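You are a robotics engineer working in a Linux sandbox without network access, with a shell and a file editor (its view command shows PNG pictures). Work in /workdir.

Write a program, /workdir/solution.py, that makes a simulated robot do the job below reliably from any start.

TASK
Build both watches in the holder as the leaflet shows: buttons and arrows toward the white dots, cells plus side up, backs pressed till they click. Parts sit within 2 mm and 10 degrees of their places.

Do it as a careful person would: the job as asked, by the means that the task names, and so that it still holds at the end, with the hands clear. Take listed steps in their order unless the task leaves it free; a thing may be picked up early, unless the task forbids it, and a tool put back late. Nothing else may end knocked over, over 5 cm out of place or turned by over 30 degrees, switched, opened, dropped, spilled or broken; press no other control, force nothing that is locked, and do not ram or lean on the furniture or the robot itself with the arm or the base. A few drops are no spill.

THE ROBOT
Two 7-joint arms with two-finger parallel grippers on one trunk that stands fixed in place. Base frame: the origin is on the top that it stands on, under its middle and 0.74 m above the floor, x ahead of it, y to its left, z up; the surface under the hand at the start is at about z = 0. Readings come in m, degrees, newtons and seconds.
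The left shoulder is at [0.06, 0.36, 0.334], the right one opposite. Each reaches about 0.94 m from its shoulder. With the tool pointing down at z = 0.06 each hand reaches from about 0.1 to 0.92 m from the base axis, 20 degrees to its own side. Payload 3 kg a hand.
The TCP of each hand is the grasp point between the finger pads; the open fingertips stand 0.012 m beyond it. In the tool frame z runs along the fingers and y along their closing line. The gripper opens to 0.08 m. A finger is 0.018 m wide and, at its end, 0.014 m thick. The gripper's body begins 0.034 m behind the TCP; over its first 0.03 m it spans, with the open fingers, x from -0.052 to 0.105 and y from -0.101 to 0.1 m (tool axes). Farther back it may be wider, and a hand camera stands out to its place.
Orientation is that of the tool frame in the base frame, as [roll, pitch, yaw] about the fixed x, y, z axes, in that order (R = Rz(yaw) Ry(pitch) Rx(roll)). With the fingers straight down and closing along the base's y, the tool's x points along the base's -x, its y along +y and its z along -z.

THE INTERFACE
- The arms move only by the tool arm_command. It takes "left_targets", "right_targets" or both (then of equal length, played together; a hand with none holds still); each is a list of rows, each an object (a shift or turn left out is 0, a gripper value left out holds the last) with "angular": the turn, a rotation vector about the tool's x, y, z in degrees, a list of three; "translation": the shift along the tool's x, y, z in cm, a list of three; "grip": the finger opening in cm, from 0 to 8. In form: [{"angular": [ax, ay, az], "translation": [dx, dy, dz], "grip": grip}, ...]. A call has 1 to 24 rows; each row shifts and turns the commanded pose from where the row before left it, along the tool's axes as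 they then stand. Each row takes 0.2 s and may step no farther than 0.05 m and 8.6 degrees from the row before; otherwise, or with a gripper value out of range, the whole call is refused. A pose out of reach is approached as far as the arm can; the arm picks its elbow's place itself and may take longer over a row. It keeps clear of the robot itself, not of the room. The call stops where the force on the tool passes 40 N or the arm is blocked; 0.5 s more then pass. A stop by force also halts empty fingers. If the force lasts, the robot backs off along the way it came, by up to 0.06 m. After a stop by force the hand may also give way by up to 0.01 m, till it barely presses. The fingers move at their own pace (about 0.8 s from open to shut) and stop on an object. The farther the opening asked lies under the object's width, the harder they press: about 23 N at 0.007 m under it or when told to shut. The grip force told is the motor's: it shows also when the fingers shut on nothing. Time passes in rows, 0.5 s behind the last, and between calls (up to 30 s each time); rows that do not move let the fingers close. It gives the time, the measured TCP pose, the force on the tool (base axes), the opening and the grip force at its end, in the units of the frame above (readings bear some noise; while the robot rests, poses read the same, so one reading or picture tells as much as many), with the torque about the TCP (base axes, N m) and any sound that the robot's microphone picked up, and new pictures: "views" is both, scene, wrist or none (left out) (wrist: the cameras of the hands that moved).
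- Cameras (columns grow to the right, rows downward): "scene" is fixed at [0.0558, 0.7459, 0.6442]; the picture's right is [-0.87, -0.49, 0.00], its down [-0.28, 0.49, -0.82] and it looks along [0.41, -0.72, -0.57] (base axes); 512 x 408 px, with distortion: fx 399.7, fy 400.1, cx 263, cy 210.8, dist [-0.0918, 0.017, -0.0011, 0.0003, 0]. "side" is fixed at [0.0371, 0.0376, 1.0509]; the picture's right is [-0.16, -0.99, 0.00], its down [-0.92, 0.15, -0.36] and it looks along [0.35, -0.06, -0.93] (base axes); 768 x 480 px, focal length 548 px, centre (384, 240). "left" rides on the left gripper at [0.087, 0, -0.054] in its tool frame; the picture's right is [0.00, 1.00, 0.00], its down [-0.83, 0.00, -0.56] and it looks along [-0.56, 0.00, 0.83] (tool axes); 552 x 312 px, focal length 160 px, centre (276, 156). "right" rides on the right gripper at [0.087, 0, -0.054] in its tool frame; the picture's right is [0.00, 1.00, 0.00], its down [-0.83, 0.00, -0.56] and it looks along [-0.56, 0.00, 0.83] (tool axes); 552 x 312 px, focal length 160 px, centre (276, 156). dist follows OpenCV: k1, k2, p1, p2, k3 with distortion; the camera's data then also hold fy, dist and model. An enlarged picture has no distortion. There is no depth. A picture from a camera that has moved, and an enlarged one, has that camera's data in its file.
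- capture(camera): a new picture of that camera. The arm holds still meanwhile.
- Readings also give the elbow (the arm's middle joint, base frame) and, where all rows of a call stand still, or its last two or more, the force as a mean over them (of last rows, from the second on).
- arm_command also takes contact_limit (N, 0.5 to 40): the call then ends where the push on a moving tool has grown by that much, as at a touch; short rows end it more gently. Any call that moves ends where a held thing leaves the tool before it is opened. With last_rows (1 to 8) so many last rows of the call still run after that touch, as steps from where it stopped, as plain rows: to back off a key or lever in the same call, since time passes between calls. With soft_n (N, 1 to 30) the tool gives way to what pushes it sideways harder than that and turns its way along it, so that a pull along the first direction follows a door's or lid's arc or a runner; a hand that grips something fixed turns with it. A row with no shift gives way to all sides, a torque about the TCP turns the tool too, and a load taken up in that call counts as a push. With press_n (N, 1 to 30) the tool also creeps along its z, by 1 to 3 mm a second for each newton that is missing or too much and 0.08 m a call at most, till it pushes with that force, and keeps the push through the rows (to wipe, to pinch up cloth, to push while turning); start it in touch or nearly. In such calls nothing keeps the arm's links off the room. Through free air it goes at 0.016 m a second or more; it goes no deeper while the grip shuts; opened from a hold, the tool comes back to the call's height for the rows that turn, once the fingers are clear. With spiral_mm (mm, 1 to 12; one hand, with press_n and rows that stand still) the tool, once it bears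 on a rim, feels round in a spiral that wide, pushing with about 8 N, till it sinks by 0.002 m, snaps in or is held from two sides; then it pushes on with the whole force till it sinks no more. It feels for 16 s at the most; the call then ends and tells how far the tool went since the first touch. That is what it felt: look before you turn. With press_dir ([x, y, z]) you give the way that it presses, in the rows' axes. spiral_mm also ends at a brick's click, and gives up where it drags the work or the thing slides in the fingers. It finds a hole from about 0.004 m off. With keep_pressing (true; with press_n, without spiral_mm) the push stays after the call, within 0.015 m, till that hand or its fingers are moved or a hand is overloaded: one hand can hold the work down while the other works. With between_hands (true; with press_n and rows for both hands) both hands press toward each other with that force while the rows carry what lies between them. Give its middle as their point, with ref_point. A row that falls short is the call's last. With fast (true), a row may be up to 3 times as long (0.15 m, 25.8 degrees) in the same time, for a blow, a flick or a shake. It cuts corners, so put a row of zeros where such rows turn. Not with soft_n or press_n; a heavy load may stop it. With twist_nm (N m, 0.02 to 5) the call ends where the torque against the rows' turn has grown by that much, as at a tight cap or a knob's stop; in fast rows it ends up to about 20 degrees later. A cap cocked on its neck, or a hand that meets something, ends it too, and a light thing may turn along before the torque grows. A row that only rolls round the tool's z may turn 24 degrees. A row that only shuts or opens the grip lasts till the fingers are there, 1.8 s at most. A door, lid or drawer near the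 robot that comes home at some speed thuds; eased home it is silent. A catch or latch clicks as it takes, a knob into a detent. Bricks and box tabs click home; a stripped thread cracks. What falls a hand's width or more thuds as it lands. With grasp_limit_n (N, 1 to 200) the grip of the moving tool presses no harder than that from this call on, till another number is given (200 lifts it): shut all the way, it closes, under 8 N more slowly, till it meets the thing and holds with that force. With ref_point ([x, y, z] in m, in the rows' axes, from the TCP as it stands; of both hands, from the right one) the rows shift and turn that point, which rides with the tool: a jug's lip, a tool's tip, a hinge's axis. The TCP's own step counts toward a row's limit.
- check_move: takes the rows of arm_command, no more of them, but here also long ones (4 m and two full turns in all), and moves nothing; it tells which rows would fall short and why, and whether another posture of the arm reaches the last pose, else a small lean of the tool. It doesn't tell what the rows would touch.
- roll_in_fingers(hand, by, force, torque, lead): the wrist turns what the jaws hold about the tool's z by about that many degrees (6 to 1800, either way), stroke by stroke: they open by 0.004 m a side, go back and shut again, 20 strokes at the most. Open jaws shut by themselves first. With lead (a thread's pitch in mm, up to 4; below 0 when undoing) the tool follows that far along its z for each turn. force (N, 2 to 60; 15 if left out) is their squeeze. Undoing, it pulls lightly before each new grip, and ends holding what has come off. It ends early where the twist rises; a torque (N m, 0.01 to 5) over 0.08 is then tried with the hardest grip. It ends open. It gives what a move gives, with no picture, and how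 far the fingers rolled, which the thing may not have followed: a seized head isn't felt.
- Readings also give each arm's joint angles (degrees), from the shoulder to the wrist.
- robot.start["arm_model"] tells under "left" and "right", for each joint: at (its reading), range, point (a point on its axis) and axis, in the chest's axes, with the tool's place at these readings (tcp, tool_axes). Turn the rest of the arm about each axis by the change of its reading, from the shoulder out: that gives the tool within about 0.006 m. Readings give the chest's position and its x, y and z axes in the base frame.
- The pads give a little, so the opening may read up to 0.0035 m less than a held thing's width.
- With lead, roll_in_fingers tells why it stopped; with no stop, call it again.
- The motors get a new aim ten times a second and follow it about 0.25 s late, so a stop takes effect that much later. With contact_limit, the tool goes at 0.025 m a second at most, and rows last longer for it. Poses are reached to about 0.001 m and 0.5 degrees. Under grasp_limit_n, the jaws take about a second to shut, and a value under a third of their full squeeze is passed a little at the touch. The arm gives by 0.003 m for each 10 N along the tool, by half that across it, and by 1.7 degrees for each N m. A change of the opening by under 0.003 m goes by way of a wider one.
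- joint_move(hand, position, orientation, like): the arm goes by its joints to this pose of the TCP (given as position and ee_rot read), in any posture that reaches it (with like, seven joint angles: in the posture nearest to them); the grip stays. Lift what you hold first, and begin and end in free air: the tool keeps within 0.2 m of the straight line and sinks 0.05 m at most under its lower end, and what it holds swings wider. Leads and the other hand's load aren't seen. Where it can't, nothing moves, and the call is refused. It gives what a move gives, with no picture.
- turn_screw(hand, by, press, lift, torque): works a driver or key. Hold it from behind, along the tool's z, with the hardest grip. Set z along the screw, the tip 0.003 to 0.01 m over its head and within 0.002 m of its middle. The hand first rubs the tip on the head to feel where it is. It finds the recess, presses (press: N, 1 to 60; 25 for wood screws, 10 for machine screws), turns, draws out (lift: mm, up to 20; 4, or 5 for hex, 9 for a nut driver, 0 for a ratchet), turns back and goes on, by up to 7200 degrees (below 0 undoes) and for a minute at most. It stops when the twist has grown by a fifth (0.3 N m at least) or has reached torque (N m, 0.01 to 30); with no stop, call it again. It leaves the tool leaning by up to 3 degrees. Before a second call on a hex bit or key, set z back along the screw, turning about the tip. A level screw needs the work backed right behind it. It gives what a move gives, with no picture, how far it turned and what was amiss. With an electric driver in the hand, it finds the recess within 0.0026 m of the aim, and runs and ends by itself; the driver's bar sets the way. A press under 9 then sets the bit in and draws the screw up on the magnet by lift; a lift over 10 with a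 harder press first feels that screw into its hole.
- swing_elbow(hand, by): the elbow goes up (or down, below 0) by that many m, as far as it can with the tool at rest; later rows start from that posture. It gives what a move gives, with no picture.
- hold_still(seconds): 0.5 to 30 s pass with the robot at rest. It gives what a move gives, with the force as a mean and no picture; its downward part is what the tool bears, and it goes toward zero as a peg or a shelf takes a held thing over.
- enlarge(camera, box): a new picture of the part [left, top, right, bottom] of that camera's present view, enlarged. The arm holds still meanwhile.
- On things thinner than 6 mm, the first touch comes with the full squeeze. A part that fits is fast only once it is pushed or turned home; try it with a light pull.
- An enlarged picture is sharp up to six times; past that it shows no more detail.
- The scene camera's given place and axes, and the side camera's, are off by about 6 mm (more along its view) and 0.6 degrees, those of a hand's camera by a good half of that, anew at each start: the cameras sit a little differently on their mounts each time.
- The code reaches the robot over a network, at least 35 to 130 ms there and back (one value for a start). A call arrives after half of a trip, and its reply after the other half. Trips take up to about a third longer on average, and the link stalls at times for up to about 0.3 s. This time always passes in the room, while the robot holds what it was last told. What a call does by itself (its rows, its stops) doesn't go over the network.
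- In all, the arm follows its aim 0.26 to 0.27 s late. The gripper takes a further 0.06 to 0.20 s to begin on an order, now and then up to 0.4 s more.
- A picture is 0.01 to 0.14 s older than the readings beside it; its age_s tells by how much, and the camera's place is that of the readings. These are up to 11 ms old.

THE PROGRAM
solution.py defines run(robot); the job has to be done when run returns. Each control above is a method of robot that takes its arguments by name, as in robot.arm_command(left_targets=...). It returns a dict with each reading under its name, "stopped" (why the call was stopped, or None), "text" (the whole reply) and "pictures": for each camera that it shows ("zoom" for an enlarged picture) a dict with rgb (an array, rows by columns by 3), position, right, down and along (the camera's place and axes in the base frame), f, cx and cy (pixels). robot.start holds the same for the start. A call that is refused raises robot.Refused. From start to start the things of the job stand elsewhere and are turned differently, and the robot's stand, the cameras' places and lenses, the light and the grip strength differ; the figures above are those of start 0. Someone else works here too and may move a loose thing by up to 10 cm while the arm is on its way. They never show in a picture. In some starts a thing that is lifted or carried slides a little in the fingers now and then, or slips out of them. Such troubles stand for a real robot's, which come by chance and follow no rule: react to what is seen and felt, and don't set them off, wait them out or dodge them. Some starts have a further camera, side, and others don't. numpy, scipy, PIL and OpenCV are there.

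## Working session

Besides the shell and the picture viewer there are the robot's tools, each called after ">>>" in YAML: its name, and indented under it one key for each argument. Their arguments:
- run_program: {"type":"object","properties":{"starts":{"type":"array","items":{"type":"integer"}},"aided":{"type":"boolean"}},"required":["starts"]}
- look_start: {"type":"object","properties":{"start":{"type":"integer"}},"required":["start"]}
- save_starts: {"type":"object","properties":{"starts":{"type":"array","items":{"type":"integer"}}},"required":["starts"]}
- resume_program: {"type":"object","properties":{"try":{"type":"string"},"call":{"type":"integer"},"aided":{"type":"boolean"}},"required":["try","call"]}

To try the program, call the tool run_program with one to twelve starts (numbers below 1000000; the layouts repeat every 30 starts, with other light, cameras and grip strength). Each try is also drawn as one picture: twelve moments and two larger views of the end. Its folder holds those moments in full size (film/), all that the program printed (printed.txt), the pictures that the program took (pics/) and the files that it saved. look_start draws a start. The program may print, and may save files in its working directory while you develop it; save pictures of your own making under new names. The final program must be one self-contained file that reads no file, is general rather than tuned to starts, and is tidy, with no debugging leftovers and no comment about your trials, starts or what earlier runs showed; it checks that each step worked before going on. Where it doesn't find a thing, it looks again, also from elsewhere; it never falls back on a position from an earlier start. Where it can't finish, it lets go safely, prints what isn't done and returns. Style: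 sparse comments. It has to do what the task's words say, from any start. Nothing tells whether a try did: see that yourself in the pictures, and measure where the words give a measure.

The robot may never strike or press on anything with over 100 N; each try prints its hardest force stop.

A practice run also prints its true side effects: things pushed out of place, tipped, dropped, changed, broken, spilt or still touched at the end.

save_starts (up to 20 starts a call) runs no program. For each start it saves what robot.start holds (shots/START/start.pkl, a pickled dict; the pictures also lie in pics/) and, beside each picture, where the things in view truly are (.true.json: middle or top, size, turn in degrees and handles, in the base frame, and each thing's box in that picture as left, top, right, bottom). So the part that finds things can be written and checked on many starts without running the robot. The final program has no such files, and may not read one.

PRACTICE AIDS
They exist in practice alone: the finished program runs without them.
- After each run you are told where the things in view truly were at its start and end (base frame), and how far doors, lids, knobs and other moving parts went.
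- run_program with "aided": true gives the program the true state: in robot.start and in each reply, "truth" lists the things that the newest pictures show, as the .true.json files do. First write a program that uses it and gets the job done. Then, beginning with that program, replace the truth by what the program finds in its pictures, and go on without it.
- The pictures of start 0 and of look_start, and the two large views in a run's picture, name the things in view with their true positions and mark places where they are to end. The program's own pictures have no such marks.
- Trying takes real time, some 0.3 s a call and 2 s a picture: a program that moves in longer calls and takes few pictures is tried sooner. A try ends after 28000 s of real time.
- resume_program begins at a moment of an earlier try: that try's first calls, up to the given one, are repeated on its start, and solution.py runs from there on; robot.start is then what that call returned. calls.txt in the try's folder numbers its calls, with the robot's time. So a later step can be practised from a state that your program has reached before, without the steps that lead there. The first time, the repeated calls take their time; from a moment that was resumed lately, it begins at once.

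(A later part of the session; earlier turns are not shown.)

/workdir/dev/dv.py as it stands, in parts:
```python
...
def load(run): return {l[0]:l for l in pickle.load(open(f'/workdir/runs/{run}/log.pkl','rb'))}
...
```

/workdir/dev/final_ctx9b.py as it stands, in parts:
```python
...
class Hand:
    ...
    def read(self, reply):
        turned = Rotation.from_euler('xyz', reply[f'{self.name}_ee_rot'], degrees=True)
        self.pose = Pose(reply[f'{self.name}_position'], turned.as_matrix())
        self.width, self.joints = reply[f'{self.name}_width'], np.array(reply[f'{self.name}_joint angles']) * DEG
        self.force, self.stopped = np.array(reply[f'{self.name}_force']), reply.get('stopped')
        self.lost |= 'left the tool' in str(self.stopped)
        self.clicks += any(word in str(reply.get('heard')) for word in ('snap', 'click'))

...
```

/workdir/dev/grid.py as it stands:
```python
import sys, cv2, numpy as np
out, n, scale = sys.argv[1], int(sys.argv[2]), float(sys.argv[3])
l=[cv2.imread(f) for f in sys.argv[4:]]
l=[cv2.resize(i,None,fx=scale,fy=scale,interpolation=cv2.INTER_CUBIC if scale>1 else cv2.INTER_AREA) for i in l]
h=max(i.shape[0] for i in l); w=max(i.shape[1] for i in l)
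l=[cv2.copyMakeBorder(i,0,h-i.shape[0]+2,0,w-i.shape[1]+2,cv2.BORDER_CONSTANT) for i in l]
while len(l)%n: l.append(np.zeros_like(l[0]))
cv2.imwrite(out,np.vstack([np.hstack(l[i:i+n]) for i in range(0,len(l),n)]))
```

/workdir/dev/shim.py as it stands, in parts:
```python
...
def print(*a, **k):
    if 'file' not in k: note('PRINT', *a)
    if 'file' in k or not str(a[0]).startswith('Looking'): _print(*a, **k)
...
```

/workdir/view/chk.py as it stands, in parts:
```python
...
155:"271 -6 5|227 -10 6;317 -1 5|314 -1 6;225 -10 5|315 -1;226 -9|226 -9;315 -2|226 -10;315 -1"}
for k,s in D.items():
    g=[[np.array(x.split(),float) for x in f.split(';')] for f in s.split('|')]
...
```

>>> run_program:
  starts: [156,157,158,159,160,161,162,163,164,165,166,167]

```text
start 156: the program ran to its end; ended at 542 s after 400 calls; force stops 0; side effects: none; picture: runs/047_start156/film.png
truly, at the start (base frame, m): twin case holder middle [0.369, 0.091, 0.013], turned 175.0 degrees; teal watch shell middle [0.145, 0.134, 0.007], turned 88.0 degrees; green display board middle [0.403, -0.142, 0.014], turned -62.0 degrees; white spacer ring middle [0.337, -0.147, 0.015], turned -87.0 degrees; coin cell middle [0.275, -0.151, 0.015], turned -87.0 degrees; orange watch shell middle [0.336, -0.014, 0.007], turned -57.0 degrees; green display board middle [0.407, -0.21, 0.014], turned -107.0 degrees; white spacer ring middle [0.341, -0.215, 0.015], turned -87.0 degrees; coin cell middle [0.279, -0.218, 0.015], turned -47.0 degrees; steel back cover middle [0.388, 0.209, 0.015], turned -90.0 degrees; steel back cover middle [0.292, 0.209, 0.015], turned -90.0 degrees; watch leaflet middle [0.634, -0.062, 0.133], turned -84.0 degrees; case tray middle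 [0.34, 0.245, 0.006], turned -90.0 degrees; movement tray middle [0.339, -0.181, 0.006], turned -87.0 degrees
truly, at the end (base frame, m): twin case holder middle [0.369, 0.091, 0.013], turned 175.0 degrees; teal watch shell middle [0.413, 0.087, 0.025], turned 179.0 degrees; green display board middle [0.415, 0.088, 0.022], turned 179.0 degrees; white spacer ring middle [0.323, 0.094, 0.026], turned -86.0 degrees; coin cell middle [0.323, 0.094, 0.026], turned -93.0 degrees; orange watch shell middle [0.322, 0.094, 0.025], turned 176.0 degrees; green display board middle [0.325, 0.094, 0.022], turned 176.0 degrees; white spacer ring middle [0.414, 0.087, 0.026], turned -83.0 degrees; coin cell middle [0.414, 0.088, 0.026], turned -43.0 degrees; steel back cover middle [0.414, 0.087, 0.033], turned -67.0 degrees; steel back cover middle [0.324, 0.094, 0.033], turned -89.0 degrees
Both watches are built.

start 157: the program ran to its end; ended at 355 s after 303 calls; force stops 0; side effects: none; picture: runs/047_start157/film.png
truly, at the start (base frame, m): twin case holder middle [0.324, 0.147, 0.013], turned -82.0 degrees; teal watch shell middle [0.454, 0.158, 0.007], turned -37.0 degrees; green display board middle [0.405, -0.054, 0.014], turned -65.0 degrees; white spacer ring middle [0.34, -0.054, 0.015], turned -90.0 degrees; coin cell middle [0.278, -0.054, 0.015], turned -90.0 degrees; orange watch shell middle [0.309, 0.481, 0.007], turned -160.0 degrees; green display board middle [0.405, -0.122, 0.014], turned -110.0 degrees; white spacer ring middle [0.339, -0.122, 0.015], turned -90.0 degrees; coin cell middle [0.277, -0.122, 0.015], turned -50.0 degrees; steel back cover middle [0.388, 0.309, 0.015], turned -90.0 degrees; steel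 back cover middle [0.292, 0.309, 0.015], turned -90.0 degrees; watch leaflet middle [0.636, 0.176, 0.133], turned -83.0 degrees; movement tray middle [0.339, -0.088, 0.006], turned -90.0 degrees; case tray middle [0.34, 0.345, 0.006], turned -90.0 degrees
truly, at the end (base frame, m): twin case holder middle [0.324, 0.147, 0.013], turned -82.0 degrees; teal watch shell middle [0.319, 0.191, 0.025], turned -86.0 degrees; green display board middle [0.33, 0.105, 0.022], turned -82.0 degrees; white spacer ring middle [0.319, 0.192, 0.026], turned -93.0 degrees; coin cell middle [0.33, 0.104, 0.026], turned -90.0 degrees; orange watch shell middle [0.331, 0.102, 0.025], turned -83.0 degrees; green display board middle [0.319, 0.193, 0.022], turned -86.0 degrees; white spacer ring middle [0.33, 0.104, 0.026], turned -90.0 degrees; coin cell middle [0.319, 0.192, 0.026], turned -49.0 degrees; steel back cover middle [0.33, 0.103, 0.033], turned -90.0 degrees; steel back cover middle [0.319, 0.192, 0.033], turned -93.0 degrees; case tray middle [0.34, 0.345, 0.006], turned -90.0 degrees
Both watches are built.

start 158: the program ran to its end; ended at 537 s after 473 calls; force stops 0; side effects: none; picture: runs/047_start158/film.png
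truly, at the start (base frame, m): twin case holder middle [0.198, -0.07, 0.013], turned -46.0 degrees; teal watch shell middle [0.36, -0.014, 0.007], turned -60.0 degrees; green display board middle [0.365, -0.249, 0.014], turned -65.0 degrees; white spacer ring middle [0.3, -0.25, 0.015], turned -90.0 degrees; coin cell middle [0.238, -0.251, 0.015], turned -90.0 degrees; orange watch shell middle [0.424, 0.304, 0.007], turned 30.0 degrees; green display board middle [0.367, -0.317, 0.014], turned -110.0 degrees; white spacer ring middle [0.3, -0.318, 0.015], turned -90.0 degrees; coin cell middle [0.238, -0.319, 0.015], turned -50.0 degrees; steel back cover middle [0.338, 0.109, 0.015], turned -90.0 degrees; steel back cover middle [0.242, 0.109, 0.015], turned -90.0 degrees; watch leaflet middle [0.587, -0.007, 0.133], turned -87.0 degrees; movement tray middle [0.3, -0.284, 0.006], turned -90.0 degrees
truly, at the end (base frame, m): twin case holder middle [0.198, -0.07, 0.013], turned -46.0 degrees; teal watch shell middle [0.168, -0.038, 0.025], turned -46.0 degrees; green display board middle [0.229, -0.101, 0.022], turned -46.0 degrees; white spacer ring middle [0.229, -0.102, 0.026], turned -88.0 degrees; coin cell middle [0.23, -0.102, 0.026], turned -89.0 degrees; orange watch shell middle [0.23, -0.103, 0.025], turned -46.0 degrees; green display board middle [0.166, -0.036, 0.022], turned -46.0 degrees; white spacer ring middle [0.167, -0.037, 0.026], turned -110.0 degrees; coin cell middle [0.167, -0.037, 0.026], turned -49.0 degrees; steel back cover middle [0.229, -0.102, 0.033], turned -91.0 degrees; steel back cover middle [0.167, -0.037, 0.033], turned -94.0 degrees; movement tray middle [0.3, -0.284, 0.006], turned -90.0 degrees
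Looking again: the left hand did not get through: stopped in row 13 (left hand): the held thing left the tool; the commanded pose is now the measured one.
Looking again: the shell has left the fingers.
Looking again: the shell has left the fingers.
Both watches are built.

start 159: the program ran to its end; ended at 520 s after 394 calls; force stops 0; side effects: none; picture: runs/047_start159/film.png
truly, at the start (base frame, m): twin case holder middle [0.197, -0.018, 0.013], turned -5.0 degrees; teal watch shell middle [0.475, 0.005, 0.007], turned -178.0 degrees; green display board middle [0.406, -0.15, 0.014], turned -65.0 degrees; white spacer ring middle [0.34, -0.151, 0.015], turned -90.0 degrees; coin cell middle [0.278, -0.151, 0.015], turned -90.0 degrees; orange watch shell middle [0.375, 0.43, 0.007], turned -173.0 degrees; green display board middle [0.406, -0.218, 0.014], turned -110.0 degrees; white spacer ring middle [0.34, -0.219, 0.015], turned -90.0 degrees; coin cell middle [0.278, -0.219, 0.015], turned -50.0 degrees; steel back cover middle [0.388, 0.209, 0.015], turned -90.0 degrees; steel back cover middle [0.292, 0.209, 0.015], turned -90.0 degrees; watch leaflet middle [0.639, -0.03, 0.133], turned -94.0 degrees; movement tray middle [0.34, -0.185, 0.006], turned -90.0 degrees; case tray middle [0.34, 0.245, 0.006], turned -90.0 degrees
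truly, at the end (base frame, m): twin case holder middle [0.197, -0.018, 0.013], turned -5.0 degrees; teal watch shell middle [0.152, -0.013, 0.025], turned -4.0 degrees; green display board middle [0.24, -0.021, 0.022], turned -7.0 degrees; white spacer ring middle [0.241, -0.022, 0.026], turned -90.0 degrees; coin cell middle [0.241, -0.022, 0.026], turned -91.0 degrees; orange watch shell middle [0.243, -0.022, 0.025], turned -9.0 degrees; green display board middle [0.15, -0.013, 0.022], turned -3.0 degrees; white spacer ring middle [0.151, -0.013, 0.026], turned -49.0 degrees; coin cell middle [0.151, -0.013, 0.026], turned -113.0 degrees; steel back cover middle [0.151, -0.013, 0.033], turned -93.0 degrees; steel back cover middle [0.241, -0.022, 0.033], turned -93.0 degrees
Both watches are built.

start 160: the program ran to its end; ended at 570 s after 421 calls; force stops 0; side effects: none; picture: runs/047_start160/film.png
truly, at the start (base frame, m): twin case holder middle [0.233, 0.066, 0.013], turned 58.0 degrees; teal watch shell middle [0.418, 0.344, 0.011], turned 44.0 degrees; green display board middle [0.406, -0.1, 0.014], turned -65.0 degrees; white spacer ring middle [0.34, -0.101, 0.015], turned -90.0 degrees; coin cell middle [0.278, -0.101, 0.015], turned -90.0 degrees; orange watch shell middle [0.187, 0.336, 0.007], turned 147.0 degrees; green display board middle [0.406, -0.168, 0.014], turned -110.0 degrees; white spacer ring middle [0.34, -0.169, 0.015], turned -90.0 degrees; coin cell middle [0.278, -0.169, 0.015], turned -50.0 degrees; steel back cover middle [0.401, 0.256, 0.015], turned -87.0 degrees; steel back cover middle [0.305, 0.252, 0.015], turned -87.0 degrees; watch leaflet middle [0.633, 0.113, 0.133], turned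 -96.0 degrees; case tray middle [0.351, 0.29, 0.006], turned -87.0 degrees; movement tray middle [0.34, -0.135, 0.006], turned -90.0 degrees
truly, at the end (base frame, m): twin case holder middle [0.233, 0.066, 0.013], turned 58.0 degrees; teal watch shell middle [0.209, 0.028, 0.025], turned 57.0 degrees; green display board middle [0.208, 0.026, 0.022], turned 57.0 degrees; white spacer ring middle [0.208, 0.028, 0.026], turned -92.0 degrees; coin cell middle [0.208, 0.028, 0.026], turned -92.0 degrees; orange watch shell middle [0.257, 0.105, 0.025], turned 58.0 degrees; green display board middle [0.256, 0.102, 0.022], turned 59.0 degrees; white spacer ring middle [0.257, 0.103, 0.026], turned -91.0 degrees; coin cell middle [0.257, 0.103, 0.026], turned -50.0 degrees; steel back cover middle [0.208, 0.027, 0.033], turned -88.0 degrees; steel back cover middle [0.257, 0.103, 0.033], turned -87.0 degrees; case tray middle [0.351, 0.29, 0.006], turned -87.0 degrees
Both watches are built.

start 161: the program ran to its end; ended at 483 s after 386 calls; force stops 0; side effects: none; picture: runs/047_start161/film.png
truly, at the start (base frame, m): twin case holder middle [0.255, 0.022, 0.013], turned -23.0 degrees; teal watch shell middle [0.421, 0.312, 0.011], turned 90.0 degrees; green display board middle [0.415, -0.153, 0.014], turned -68.0 degrees; white spacer ring middle [0.35, -0.151, 0.015], turned -93.0 degrees; coin cell middle [0.288, -0.148, 0.015], turned -93.0 degrees; orange watch shell middle [0.288, 0.305, 0.011], turned 69.0 degrees; green display board middle [0.413, -0.221, 0.014], turned -113.0 degrees; white spacer ring middle [0.346, -0.219, 0.015], turned -93.0 degrees; coin cell middle [0.284, -0.216, 0.015], turned -53.0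 degrees; steel back cover middle [0.387, 0.216, 0.015], turned -86.0 degrees; steel back cover middle [0.292, 0.21, 0.015], turned -86.0 degrees; watch leaflet middle [0.641, 0.009, 0.133], turned -89.0 degrees; movement tray middle [0.348, -0.185, 0.006], turned -93.0 degrees; case tray middle [0.337, 0.249, 0.006], turned -86.0 degrees
truly, at the end (base frame, m): twin case holder middle [0.255, 0.022, 0.013], turned -23.0 degrees; teal watch shell middle [0.214, 0.039, 0.025], turned -26.0 degrees; green display board middle [0.295, 0.005, 0.022], turned -20.0 degrees; white spacer ring middle [0.296, 0.005, 0.026], turned -91.0 degrees; coin cell middle [0.296, 0.005, 0.026], turned -90.0 degrees; orange watch shell middle [0.297, 0.004, 0.025], turned -20.0 degrees; green display board middle [0.212, 0.04, 0.022], turned -26.0 degrees; white spacer ring middle [0.213, 0.04, 0.026], turned -95.0 degrees; coin cell middle [0.212, 0.039, 0.026], turned -55.0 degrees; steel back cover middle [0.296, 0.005, 0.033], turned -84.0 degrees; steel back cover middle [0.213, 0.04, 0.033], turned -90.0 degrees
Both watches are built.

start 162: the program ran to its end; ended at 430 s after 337 calls; force stops 0; side effects: none; picture: runs/047_start162/film.png
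truly, at the start (base frame, m): twin case holder middle [0.337, 0.079, 0.013], turned 82.0 degrees; teal watch shell middle [0.368, 0.334, 0.011], turned 15.0 degrees; green display board middle [0.356, -0.098, 0.014], turned -62.0 degrees; white spacer ring middle [0.29, -0.103, 0.015], turned -87.0 degrees; coin cell middle [0.228, -0.107, 0.015], turned -87.0 degrees; orange watch shell middle [0.179, 0.13, 0.007], turned -154.0 degrees; green display board middle [0.36, -0.166, 0.014], turned -107.0 degrees; white spacer ring middle [0.294, -0.171, 0.015], turned -87.0 degrees; coin cell middle [0.232, -0.174, 0.015], turned -47.0 degrees; steel back cover middle [0.35, 0.26, 0.015], turned -85.0 degrees; steel back cover middle [0.255, 0.252, 0.015], turned -85.0 degrees; watch leaflet middle [0.569, 0.141, 0.133], turned -87.0 degrees; movement tray middle [0.292, -0.137, 0.006], turned -87.0 degrees
truly, at the end (base frame, m): twin case holder middle [0.337, 0.079, 0.013], turned 82.0 degrees; teal watch shell middle [0.331, 0.035, 0.025], turned 82.0 degrees; green display board middle [0.331, 0.033, 0.022], turned 82.0 degrees; white spacer ring middle [0.331, 0.034, 0.026], turned -87.0 degrees; coin cell middle [0.33, 0.034, 0.026], turned -87.0 degrees; orange watch shell middle [0.345, 0.124, 0.025], turned 82.0 degrees; green display board middle [0.344, 0.122, 0.022], turned 80.0 degrees; white spacer ring middle [0.344, 0.123, 0.026], turned -87.0 degrees; coin cell middle [0.344, 0.123, 0.026], turned -47.0 degrees; steel back cover middle [0.344, 0.123, 0.033], turned -84.0 degrees; steel back cover middle [0.331, 0.034, 0.033], turned -86.0 degrees; case tray middle [0.3, 0.292, 0.006], turned -85.0 degrees
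Both watches are built.

start 163: the program ran to its end; ended at 689 s after 516 calls; force stops 0; side effects: none; picture: runs/047_start163/film.png
truly, at the start (base frame, m): twin case holder middle [0.142, 0.034, 0.013], turned -82.0 degrees; teal watch shell middle [0.38, 0.123, 0.007], turned 83.0 degrees; green display board middle [0.361, -0.153, 0.014], turned -65.0 degrees; white spacer ring middle [0.295, -0.155, 0.015], turned -90.0 degrees; coin cell middle [0.233, -0.155, 0.015], turned -90.0 degrees; orange watch shell middle [0.282, 0.011, 0.007], turned 82.0 degrees; green display board middle [0.362, -0.221, 0.014], turned -110.0 degrees; white spacer ring middle [0.296, -0.223, 0.015], turned -90.0 degrees; coin cell middle [0.234, -0.223, 0.015], turned -50.0 degrees; steel back cover middle [0.338, 0.209, 0.015], turned -90.0 degrees; steel back cover middle [0.242, 0.209, 0.015], turned -90.0 degrees; watch leaflet middle [0.567, 0.002, 0.133], turned -84.0 degrees; movement tray middle [0.296, -0.189, 0.006], turned -90.0 degrees
truly, at the end (base frame, m): twin case holder middle [0.142, 0.034, 0.013], turned -82.0 degrees; teal watch shell middle [0.136, 0.077, 0.025], turned -83.0 degrees; green display board middle [0.148, -0.008, 0.022], turned -82.0 degrees; white spacer ring middle [0.148, -0.009, 0.026], turned -61.0 degrees; coin cell middle [0.149, -0.009, 0.026], turned 125.0 degrees; orange watch shell middle [0.148, -0.011, 0.025], turned -83.0 degrees; green display board middle [0.136, 0.079, 0.022], turned -83.0 degrees; white spacer ring middle [0.136, 0.078, 0.026], turned -82.0 degrees; coin cell middle [0.136, 0.078, 0.026], turned -53.0 degrees; steel back cover middle [0.148, -0.01, 0.033], turned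 -95.0 degrees; steel back cover middle [0.136, 0.078, 0.033], turned -55.0 degrees
Both watches are built.

start 164: the program ran to its end; ended at 402 s after 331 calls; force stops 0; side effects: none; picture: runs/047_start164/film.png
truly, at the start (base frame, m): twin case holder middle [0.219, 0.033, 0.013], turned -23.0 degrees; teal watch shell middle [0.419, -0.027, 0.007], turned -71.0 degrees; green display board middle [0.406, -0.15, 0.014], turned -65.0 degrees; white spacer ring middle [0.34, -0.151, 0.015], turned -90.0 degrees; coin cell middle [0.278, -0.151, 0.015], turned -90.0 degrees; orange watch shell middle [0.229, 0.395, 0.007], turned 162.0 degrees; green display board middle [0.406, -0.218, 0.014], turned -110.0 degrees; white spacer ring middle [0.34, -0.219, 0.015], turned -90.0 degrees; coin cell middle [0.278, -0.219, 0.015], turned -50.0 degrees; steel back cover middle [0.39, 0.206, 0.015], turned -88.0 degrees; steel back cover middle [0.294, 0.203, 0.015], turned -88.0 degrees; watch leaflet middle [0.631, 0.103, 0.133], turned -96.0 degrees; movement tray middle [0.34, -0.185, 0.006], turned -90.0 degrees; case tray middle [0.341, 0.24, 0.006], turned -88.0 degrees
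truly, at the end (base frame, m): twin case holder middle [0.219, 0.033, 0.013], turned -23.0 degrees; teal watch shell middle [0.179, 0.05, 0.025], turned -26.0 degrees; green display board middle [0.26, 0.016, 0.022], turned -23.0 degrees; white spacer ring middle [0.261, 0.015, 0.026], turned -91.0 degrees; coin cell middle [0.26, 0.015, 0.026], turned -90.0 degrees; orange watch shell middle [0.262, 0.015, 0.025], turned -23.0 degrees; green display board middle [0.177, 0.051, 0.022], turned -26.0 degrees; white spacer ring middle [0.178, 0.051, 0.026], turned -89.0 degrees; coin cell middle [0.177, 0.05, 0.026], turned -65.0 degrees; steel back cover middle [0.178, 0.051, 0.033], turned -91.0 degrees; steel back cover middle [0.261, 0.016, 0.033], turned -88.0 degrees
Both watches are built.

start 165: the program ran to its end; ended at 464 s after 352 calls; force stops 0; side effects: none; picture: runs/047_start165/film.png
truly, at the start (base frame, m): twin case holder middle [0.22, -0.016, 0.013], turned -171.0 degrees; teal watch shell middle [0.368, 0.237, 0.011], turned -72.0 degrees; green display board middle [0.351, -0.198, 0.014], turned -63.0 degrees; white spacer ring middle [0.286, -0.201, 0.015], turned -88.0 degrees; coin cell middle [0.224, -0.203, 0.015], turned -88.0 degrees; orange watch shell middle [0.367, 0.018, 0.007], turned 65.0 degrees; green display board middle [0.354, -0.266, 0.014], turned -108.0 degrees; white spacer ring middle [0.288, -0.269, 0.015], turned -88.0 degrees; coin cell middle [0.226, -0.271, 0.015], turned -48.0 degrees; steel back cover middle [0.338, 0.159, 0.015], turned -90.0 degrees; steel back cover middle [0.242, 0.159, 0.015], turned -90.0 degrees; watch leaflet middle [0.595, 0.043, 0.133], turned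 -86.0 degrees; movement tray middle [0.287, -0.235, 0.006], turned -88.0 degrees; case tray middle [0.29, 0.195, 0.006], turned -90.0 degrees
truly, at the end (base frame, m): twin case holder middle [0.22, -0.016, 0.013], turned -171.0 degrees; teal watch shell middle [0.263, -0.009, 0.025], turned -175.0 degrees; green display board middle [0.266, -0.009, 0.022], turned -173.0 degrees; white spacer ring middle [0.264, -0.009, 0.026], turned -92.0 degrees; coin cell middle [0.175, -0.025, 0.026], turned -144.0 degrees; orange watch shell middle [0.174, -0.024, 0.025], turned -171.0 degrees; green display board middle [0.177, -0.024, 0.022], turned -172.0 degrees; white spacer ring middle [0.175, -0.024, 0.026], turned -98.0 degrees; coin cell middle [0.265, -0.009, 0.026], turned -52.0 degrees; steel back cover middle [0.175, -0.024, 0.033], turned -95.0 degrees; steel back cover middle [0.265, -0.009, 0.033], turned -95.0 degrees
Both watches are built.

start 166: the program ran to its end; ended at 401 s after 308 calls; force stops 0; side effects: none; picture: runs/047_start166/film.png
truly, at the start (base frame, m): twin case holder middle [0.279, 0.05, 0.013], turned 147.0 degrees; teal watch shell middle [0.348, 0.457, 0.007], turned 132.0 degrees; green display board middle [0.405, -0.1, 0.014], turned -65.0 degrees; white spacer ring middle [0.34, -0.101, 0.015], turned -90.0 degrees; coin cell middle [0.278, -0.101, 0.015], turned -90.0 degrees; orange watch shell middle [0.428, 0.166, 0.007], turned 30.0 degrees; green display board middle [0.406, -0.168, 0.014], turned -110.0 degrees; white spacer ring middle [0.34, -0.169, 0.015], turned -90.0 degrees; coin cell middle [0.278, -0.169, 0.015], turned -50.0 degrees; steel back cover middle [0.388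, 0.259, 0.015], turned -90.0 degrees; steel back cover middle [0.292, 0.259, 0.015], turned -90.0 degrees; watch leaflet middle [0.622, -0.017, 0.133], turned -102.0 degrees; case tray middle [0.34, 0.295, 0.006], turned -90.0 degrees; movement tray middle [0.34, -0.135, 0.006], turned -90.0 degrees
truly, at the end (base frame, m): twin case holder middle [0.279, 0.05, 0.013], turned 147.0 degrees; teal watch shell middle [0.315, 0.025, 0.025], turned 151.0 degrees; green display board middle [0.318, 0.024, 0.022], turned 152.0 degrees; white spacer ring middle [0.316, 0.025, 0.026], turned -86.0 degrees; coin cell middle [0.317, 0.025, 0.026], turned -85.0 degrees; orange watch shell middle [0.24, 0.075, 0.025], turned 147.0 degrees; green display board middle [0.242, 0.074, 0.022], turned 147.0 degrees; white spacer ring middle [0.242, 0.074, 0.026], turned -89.0 degrees; coin cell middle [0.241, 0.074, 0.026], turned -50.0 degrees; steel back cover middle [0.316, 0.025, 0.033], turned -87.0 degrees; steel back cover middle [0.241, 0.075, 0.033], turned -90.0 degrees; case tray middle [0.34, 0.295, 0.006], turned -90.0 degrees
Both watches are built.

start 167: the program ran to its end; ended at 363 s after 297 calls; force stops 0; side effects: none; picture: runs/047_start167/film.png
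truly, at the start (base frame, m): twin case holder middle [0.341, -0.059, 0.013], turned 16.0 degrees; teal watch shell middle [0.254, 0.064, 0.007], turned -85.0 degrees; green display board middle [0.406, -0.2, 0.014], turned -65.0 degrees; white spacer ring middle [0.34, -0.201, 0.015], turned -90.0 degrees; coin cell middle [0.278, -0.201, 0.015], turned -90.0 degrees; orange watch shell middle [0.428, 0.313, 0.007], turned 175.0 degrees; green display board middle [0.407, -0.268, 0.014], turned -110.0 degrees; white spacer ring middle [0.34, -0.269, 0.015], turned -90.0 degrees; coin cell middle [0.278, -0.269, 0.015], turned -50.0 degrees; steel back cover middle [0.388, 0.159, 0.015], turned -90.0 degrees; steel back cover middle [0.292, 0.159, 0.015], turned -90.0 degrees; watch leaflet middle [0.607, -0.147, 0.133], turned -100.0 degrees; case tray middle [0.34, 0.195, 0.006], turned -90.0 degrees; movement tray middle [0.34, -0.235, 0.006], turned -90.0 degrees
truly, at the end (base frame, m): twin case holder middle [0.341, -0.059, 0.013], turned 16.0 degrees; teal watch shell middle [0.299, -0.071, 0.025], turned 16.0 degrees; green display board middle [0.384, -0.047, 0.022], turned 16.0 degrees; white spacer ring middle [0.297, -0.071, 0.026], turned -90.0 degrees; coin cell middle [0.297, -0.072, 0.026], turned -90.0 degrees; orange watch shell middle [0.386, -0.046, 0.025], turned 16.0 degrees; green display board middle [0.296, -0.071, 0.022], turned 16.0 degrees; white spacer ring middle [0.385, -0.047, 0.026], turned -91.0 degrees; coin cell middle [0.385, -0.047, 0.026], turned -51.0 degrees; steel back cover middle [0.385, -0.047, 0.033], turned -90.0 degrees; steel back cover middle [0.297, -0.071, 0.033], turned -90.0 degrees
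Both watches are built.
```

```bash
cd /workdir
python - <<'EOF'
s=open('view/chk.py').read()
new='''D={
156:"369 91 175|413 87 179;322 94 176|415 88 179;325 94 176|323 94;414 87|323 94;414 88|414 87;324 94",
157:"324 147 -82|319 191 -86;331 102 -83|330 105 -82;319 193 -86|319 192;330 104|330 104;319 192|330 103;319 192",
158:"198 -70 -46|168 -38 -46;230 -103 -46|229 -101 -46;166 -36 -46|229 -102;167 -37|230 -102;167 -37|229 -102;167 -37",
159:"197 -18 -5|152 -13 -4;243 -22 -9|240 -21 -7;150 -13 -3|241 -22;151 -13|241 -22;151 -13|151 -13;241 -22",
160:"233 66 58|209 28 57;257 105 58|208 26 57;256 102 59|208 28;257 103|208 28;257 103|208 27;257 103",
161:"255 22 -23|214 39 -26;297 4 -20|295 5 -20;212 40 -26|296 5;213 40|296 5;212 39|296 5;213 40",
162:"337 79 82|331 35 82;345 124 82|331 33 82;344 122 80|331 34;344 123|330 34;344 123|344 123;331 34",
163:"142 34 -82|136 77 -83;148 -11 -83|148 -8 -82;136 79 -83|148 -9;136 78|149 -9;136 78|148 -10;136 78",
164:"219 33 -23|179 50 -26;262 15 -23|260 16 -23;177 51 -26|261 15;178 51|260 15;177 50|178 51;261 16",
165:"220 -16 -171|263 -9 -175;174 -24 -171|266 -9 -173;177 -24 -172|264 -9;175 -24|175 -25;265 -9|175 -24;265 -9",
166:"279 50 147|315 25 151;240 75 147|318 24 152;242 74 147|316 25;242 74|317 25;241 74|316 25;241 75",
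167:"341 -59 16|299 -71 16;386 -46 16|384 -47 16;296 -71 16|297 -71;385 -47|297 -72;385 -47|385 -47;297 -71"}
'''
exec(s[:s.index('D={')]+new+s[s.index('for k,s in D'):])
EOF
python dev/fine.py 047_start165 0.220 -0.016 -171 | awk '{print}' ; echo; python dev/fine.py 047_start163 0.142 0.034 -82
```

```text
156 shell 1.4 board 1.0 ring 1.5 cell 1.5 back 0.9 yaw 4.0
157 shell 1.3 board 1.5 ring 1.6 cell 1.6 back 1.3 yaw 4.0
158 shell 0.7 board 0.8 ring 0.7 cell 0.8 back 0.7 yaw 0.0
159 shell 1.9 board 1.4 ring 1.6 cell 1.6 back 1.6 yaw 4.0
160 shell 1.3 board 1.2 ring 1.2 cell 1.2 back 1.4 yaw 1.0
161 shell 0.8 board 0.5 ring 0.7 cell 1.7 back 0.7 yaw 3.0
162 shell 1.8 board 1.0 ring 0.9 cell 0.9 back 0.9 yaw 2.0
163 shell 1.0 board 1.4 ring 1.6 cell 1.7 back 0.6 yaw 1.0
164 shell 0.4 board 0.6 ring 0.7 cell 0.8 back 0.8 yaw 3.0
165 shell 0.8 board 1.2 ring 1.1 cell 2.0 back 1.1 yaw 4.0
166 shell 1.4 board 0.9 ring 0.9 cell 0.6 back 0.9 yaw 5.0
167 shell 0.5 board 1.0 ring 0.8 cell 1.0 back 0.8 yaw 0.0
1 259 cell-shell [-0.38 -0.01  6.  ] 0.92 0.92 [-0.31 -0.08  5.87]
1 366 cell-shell [-0.44 -0.38  6.  ] 0.93 0.84 [-0.52 -0.45  6.13]
1 380 back-pad [-1.13 -0.73 13.54] 0.98 0.94
1 383 back-pad [-1.09 -0.7  13.51] 0.99 0.91
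1 391 back-pad [-0.65 -0.65 12.51] 0.98 0.94
1 392 back-pad [-0.67 -0.66 12.54] 0.97 0.96
-1 297 cell-shell [ 0.14 -0.03  6.  ] 0.89 0.89 [ 0.08 -0.05  5.93]
-1 314 cell-shell [-0.04 -0.04  6.  ] 1.12 0.85 [0.1  0.08 5.77]
-1 324 back-pad [ 0.29 -1.   13.55] 0.98 0.93
-1 327 back-pad [ 0.26 -1.07 13.62] 0.98 0.92
-1 337 back-pad [ 0.71 -0.35 12.19] 0.98 0.93
-1 338 back-pad [ 0.7  -0.35 12.19] 0.99 0.93
-1 341 back-pad [ 0.68 -0.31 12.17] 0.97 0.87
-1 353 back-pad [-0.05  0.13 12.14] 0.97 0.88

1 408 cell-shell [-0.03  0.19  6.  ] 1.06 0.89 [0.15 0.36 5.73]
1 548 back-pad [ 0.05  0.55 13.27] 0.99 0.93
1 551 back-pad [ 0.2   0.68 12.93] 0.99 0.9
1 560 back-pad [ 0.24  0.75 12.19] 0.99 0.91
1 561 back-pad [ 0.22  0.72 12.27] 0.99 0.95
-1 468 cell-shell [0.14 0.43 6.  ] 1.04 0.86 [0.39 0.44 5.72]
-1 493 back-pad [ 0.02 -1.31 13.38] 0.99 0.94
-1 496 back-pad [ 0.03 -1.3  13.37] 0.99 0.94
-1 503 back-pad [-0.1  -0.62 12.  ] 0.99 0.96
-1 504 back-pad [-0.11 -0.62 12.01] 0.99 0.92
-1 507 back-pad [-0.34 -0.71 12.  ] 0.97 0.94
-1 517 back-pad [ 0.13 -0.51 12.5 ] 0.98 0.91
```

```bash
cd /workdir; python - <<'EOF'
import json,glob
fs=sorted(glob.glob('runs/047_start158/pics/*_zoom.json'))
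for f in fs:
    j=json.load(open(f))
    if j['position'][2]<0.3 and int(f[-13:-10])<230: print(f[-13:-10], [round(x*1000) for x in j['position']], end=' | ')
EOF
```

```text
043 [365, -99, 127] | 046 [367, -98, 82] | 051 [368, -99, 128] | 054 [195, -118, 128] | 057 [195, -119, 105] | 059 [195, -119, 94] | 063 [196, -118, 93] | 066 [195, -118, 128] | 074 [344, 341, 129] | 077 [344, 340, 84] | 082 [344, 340, 129] | 131 [232, 39, 130] | 134 [233, 40, 98] | 183 [334, -18, 129] | 185 [334, -15, 97] | 190 [334, -14, 128] | 198 [397, -216, 128] | 202 [309, -160, 128] | 205 [309, -161, 83] | 
```

```bash
cd /workdir && P=runs/047_start158/pics; python dev/grid.py view/a.png 3 0.7 $P/074_zoom.png $P/077_zoom.png $P/082_zoom.png $P/131_zoom.png $P/134_zoom.png $P/183_zoom.png $P/185_zoom.png $P/190_zoom.png $P/198_zoom.png; awk 'NR>=70 && NR<=135' runs/047_start158/calls.txt | grep -v enlarge | tr '\n' ';' | cut -c1-900
```

```text
70 85.9 s check_move;71 88.9 s arm_command;72 90.1 s arm_command;73 91.7 s arm_command;74 91.7 s check_move;75 95.1 s arm_command;88 99.6 s check_move;89 101.8 s arm_command;105 106.0 s check_move;106 109.4 s arm_command;111 111.1 s check_move;112 111.2 s check_move;113 114.2 s arm_command;115 118.0 s arm_command;117 120.3 s arm_command;118 122.9 s arm_command;119 124.5 s arm_command;120 125.7 s arm_command;121 127.2 s arm_command;122 127.3 s check_move;123 129.9 s arm_command;134 136.9 s check_move;135 139.1 s arm_command;
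```

View /workdir/view/a.png

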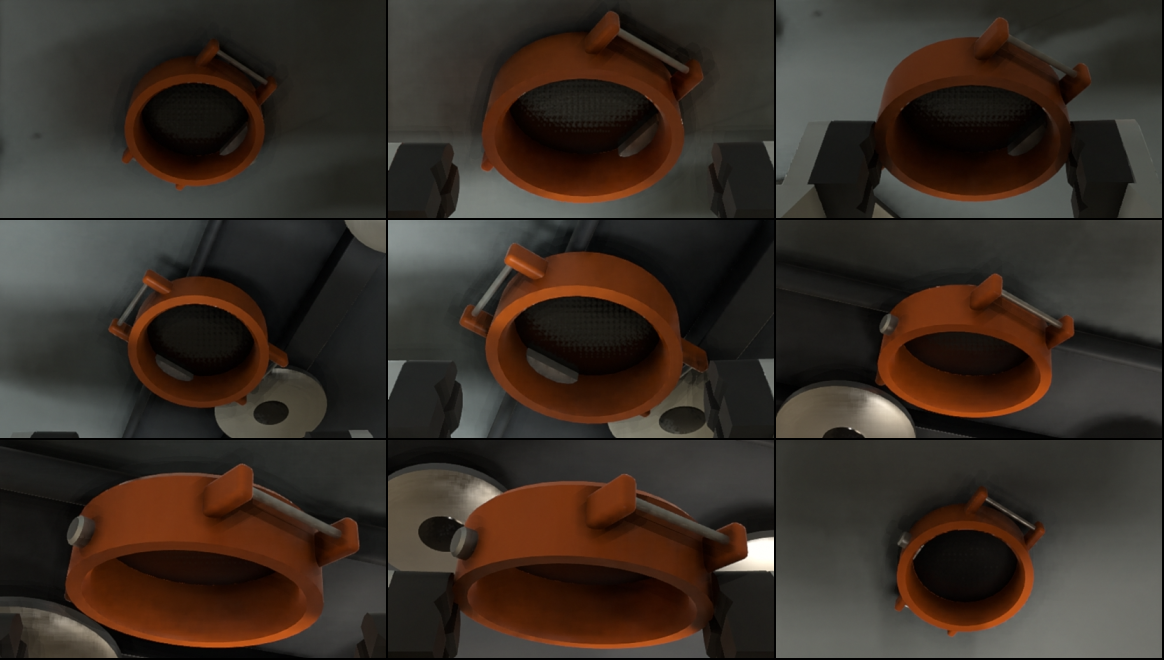

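```bash
cd /workdir && cmp solution.py dev/final_ctx9b.py && cmp solution.py runs/047_start167/solution.py && python -m py_compile solution.py && rm -rf __pycache__ && grep -c "shim\|truth\|pickle\|open(" solution.py; wc -l solution.py; cat runs/04[67]_*/printed.txt | cut -c1-60 | sort | uniq -c
```

```text
0
1519 solution.py
     24 Both watches are built.
      1 Looking again: the back is not in the orange watch.
      2 Looking again: the left hand did not get through: stopped in
      2 Looking again: the right hand did not get through: stopped i
      2 Looking again: the shell has left the fingers.
      1 Looking again: the shell is not where it was.
```

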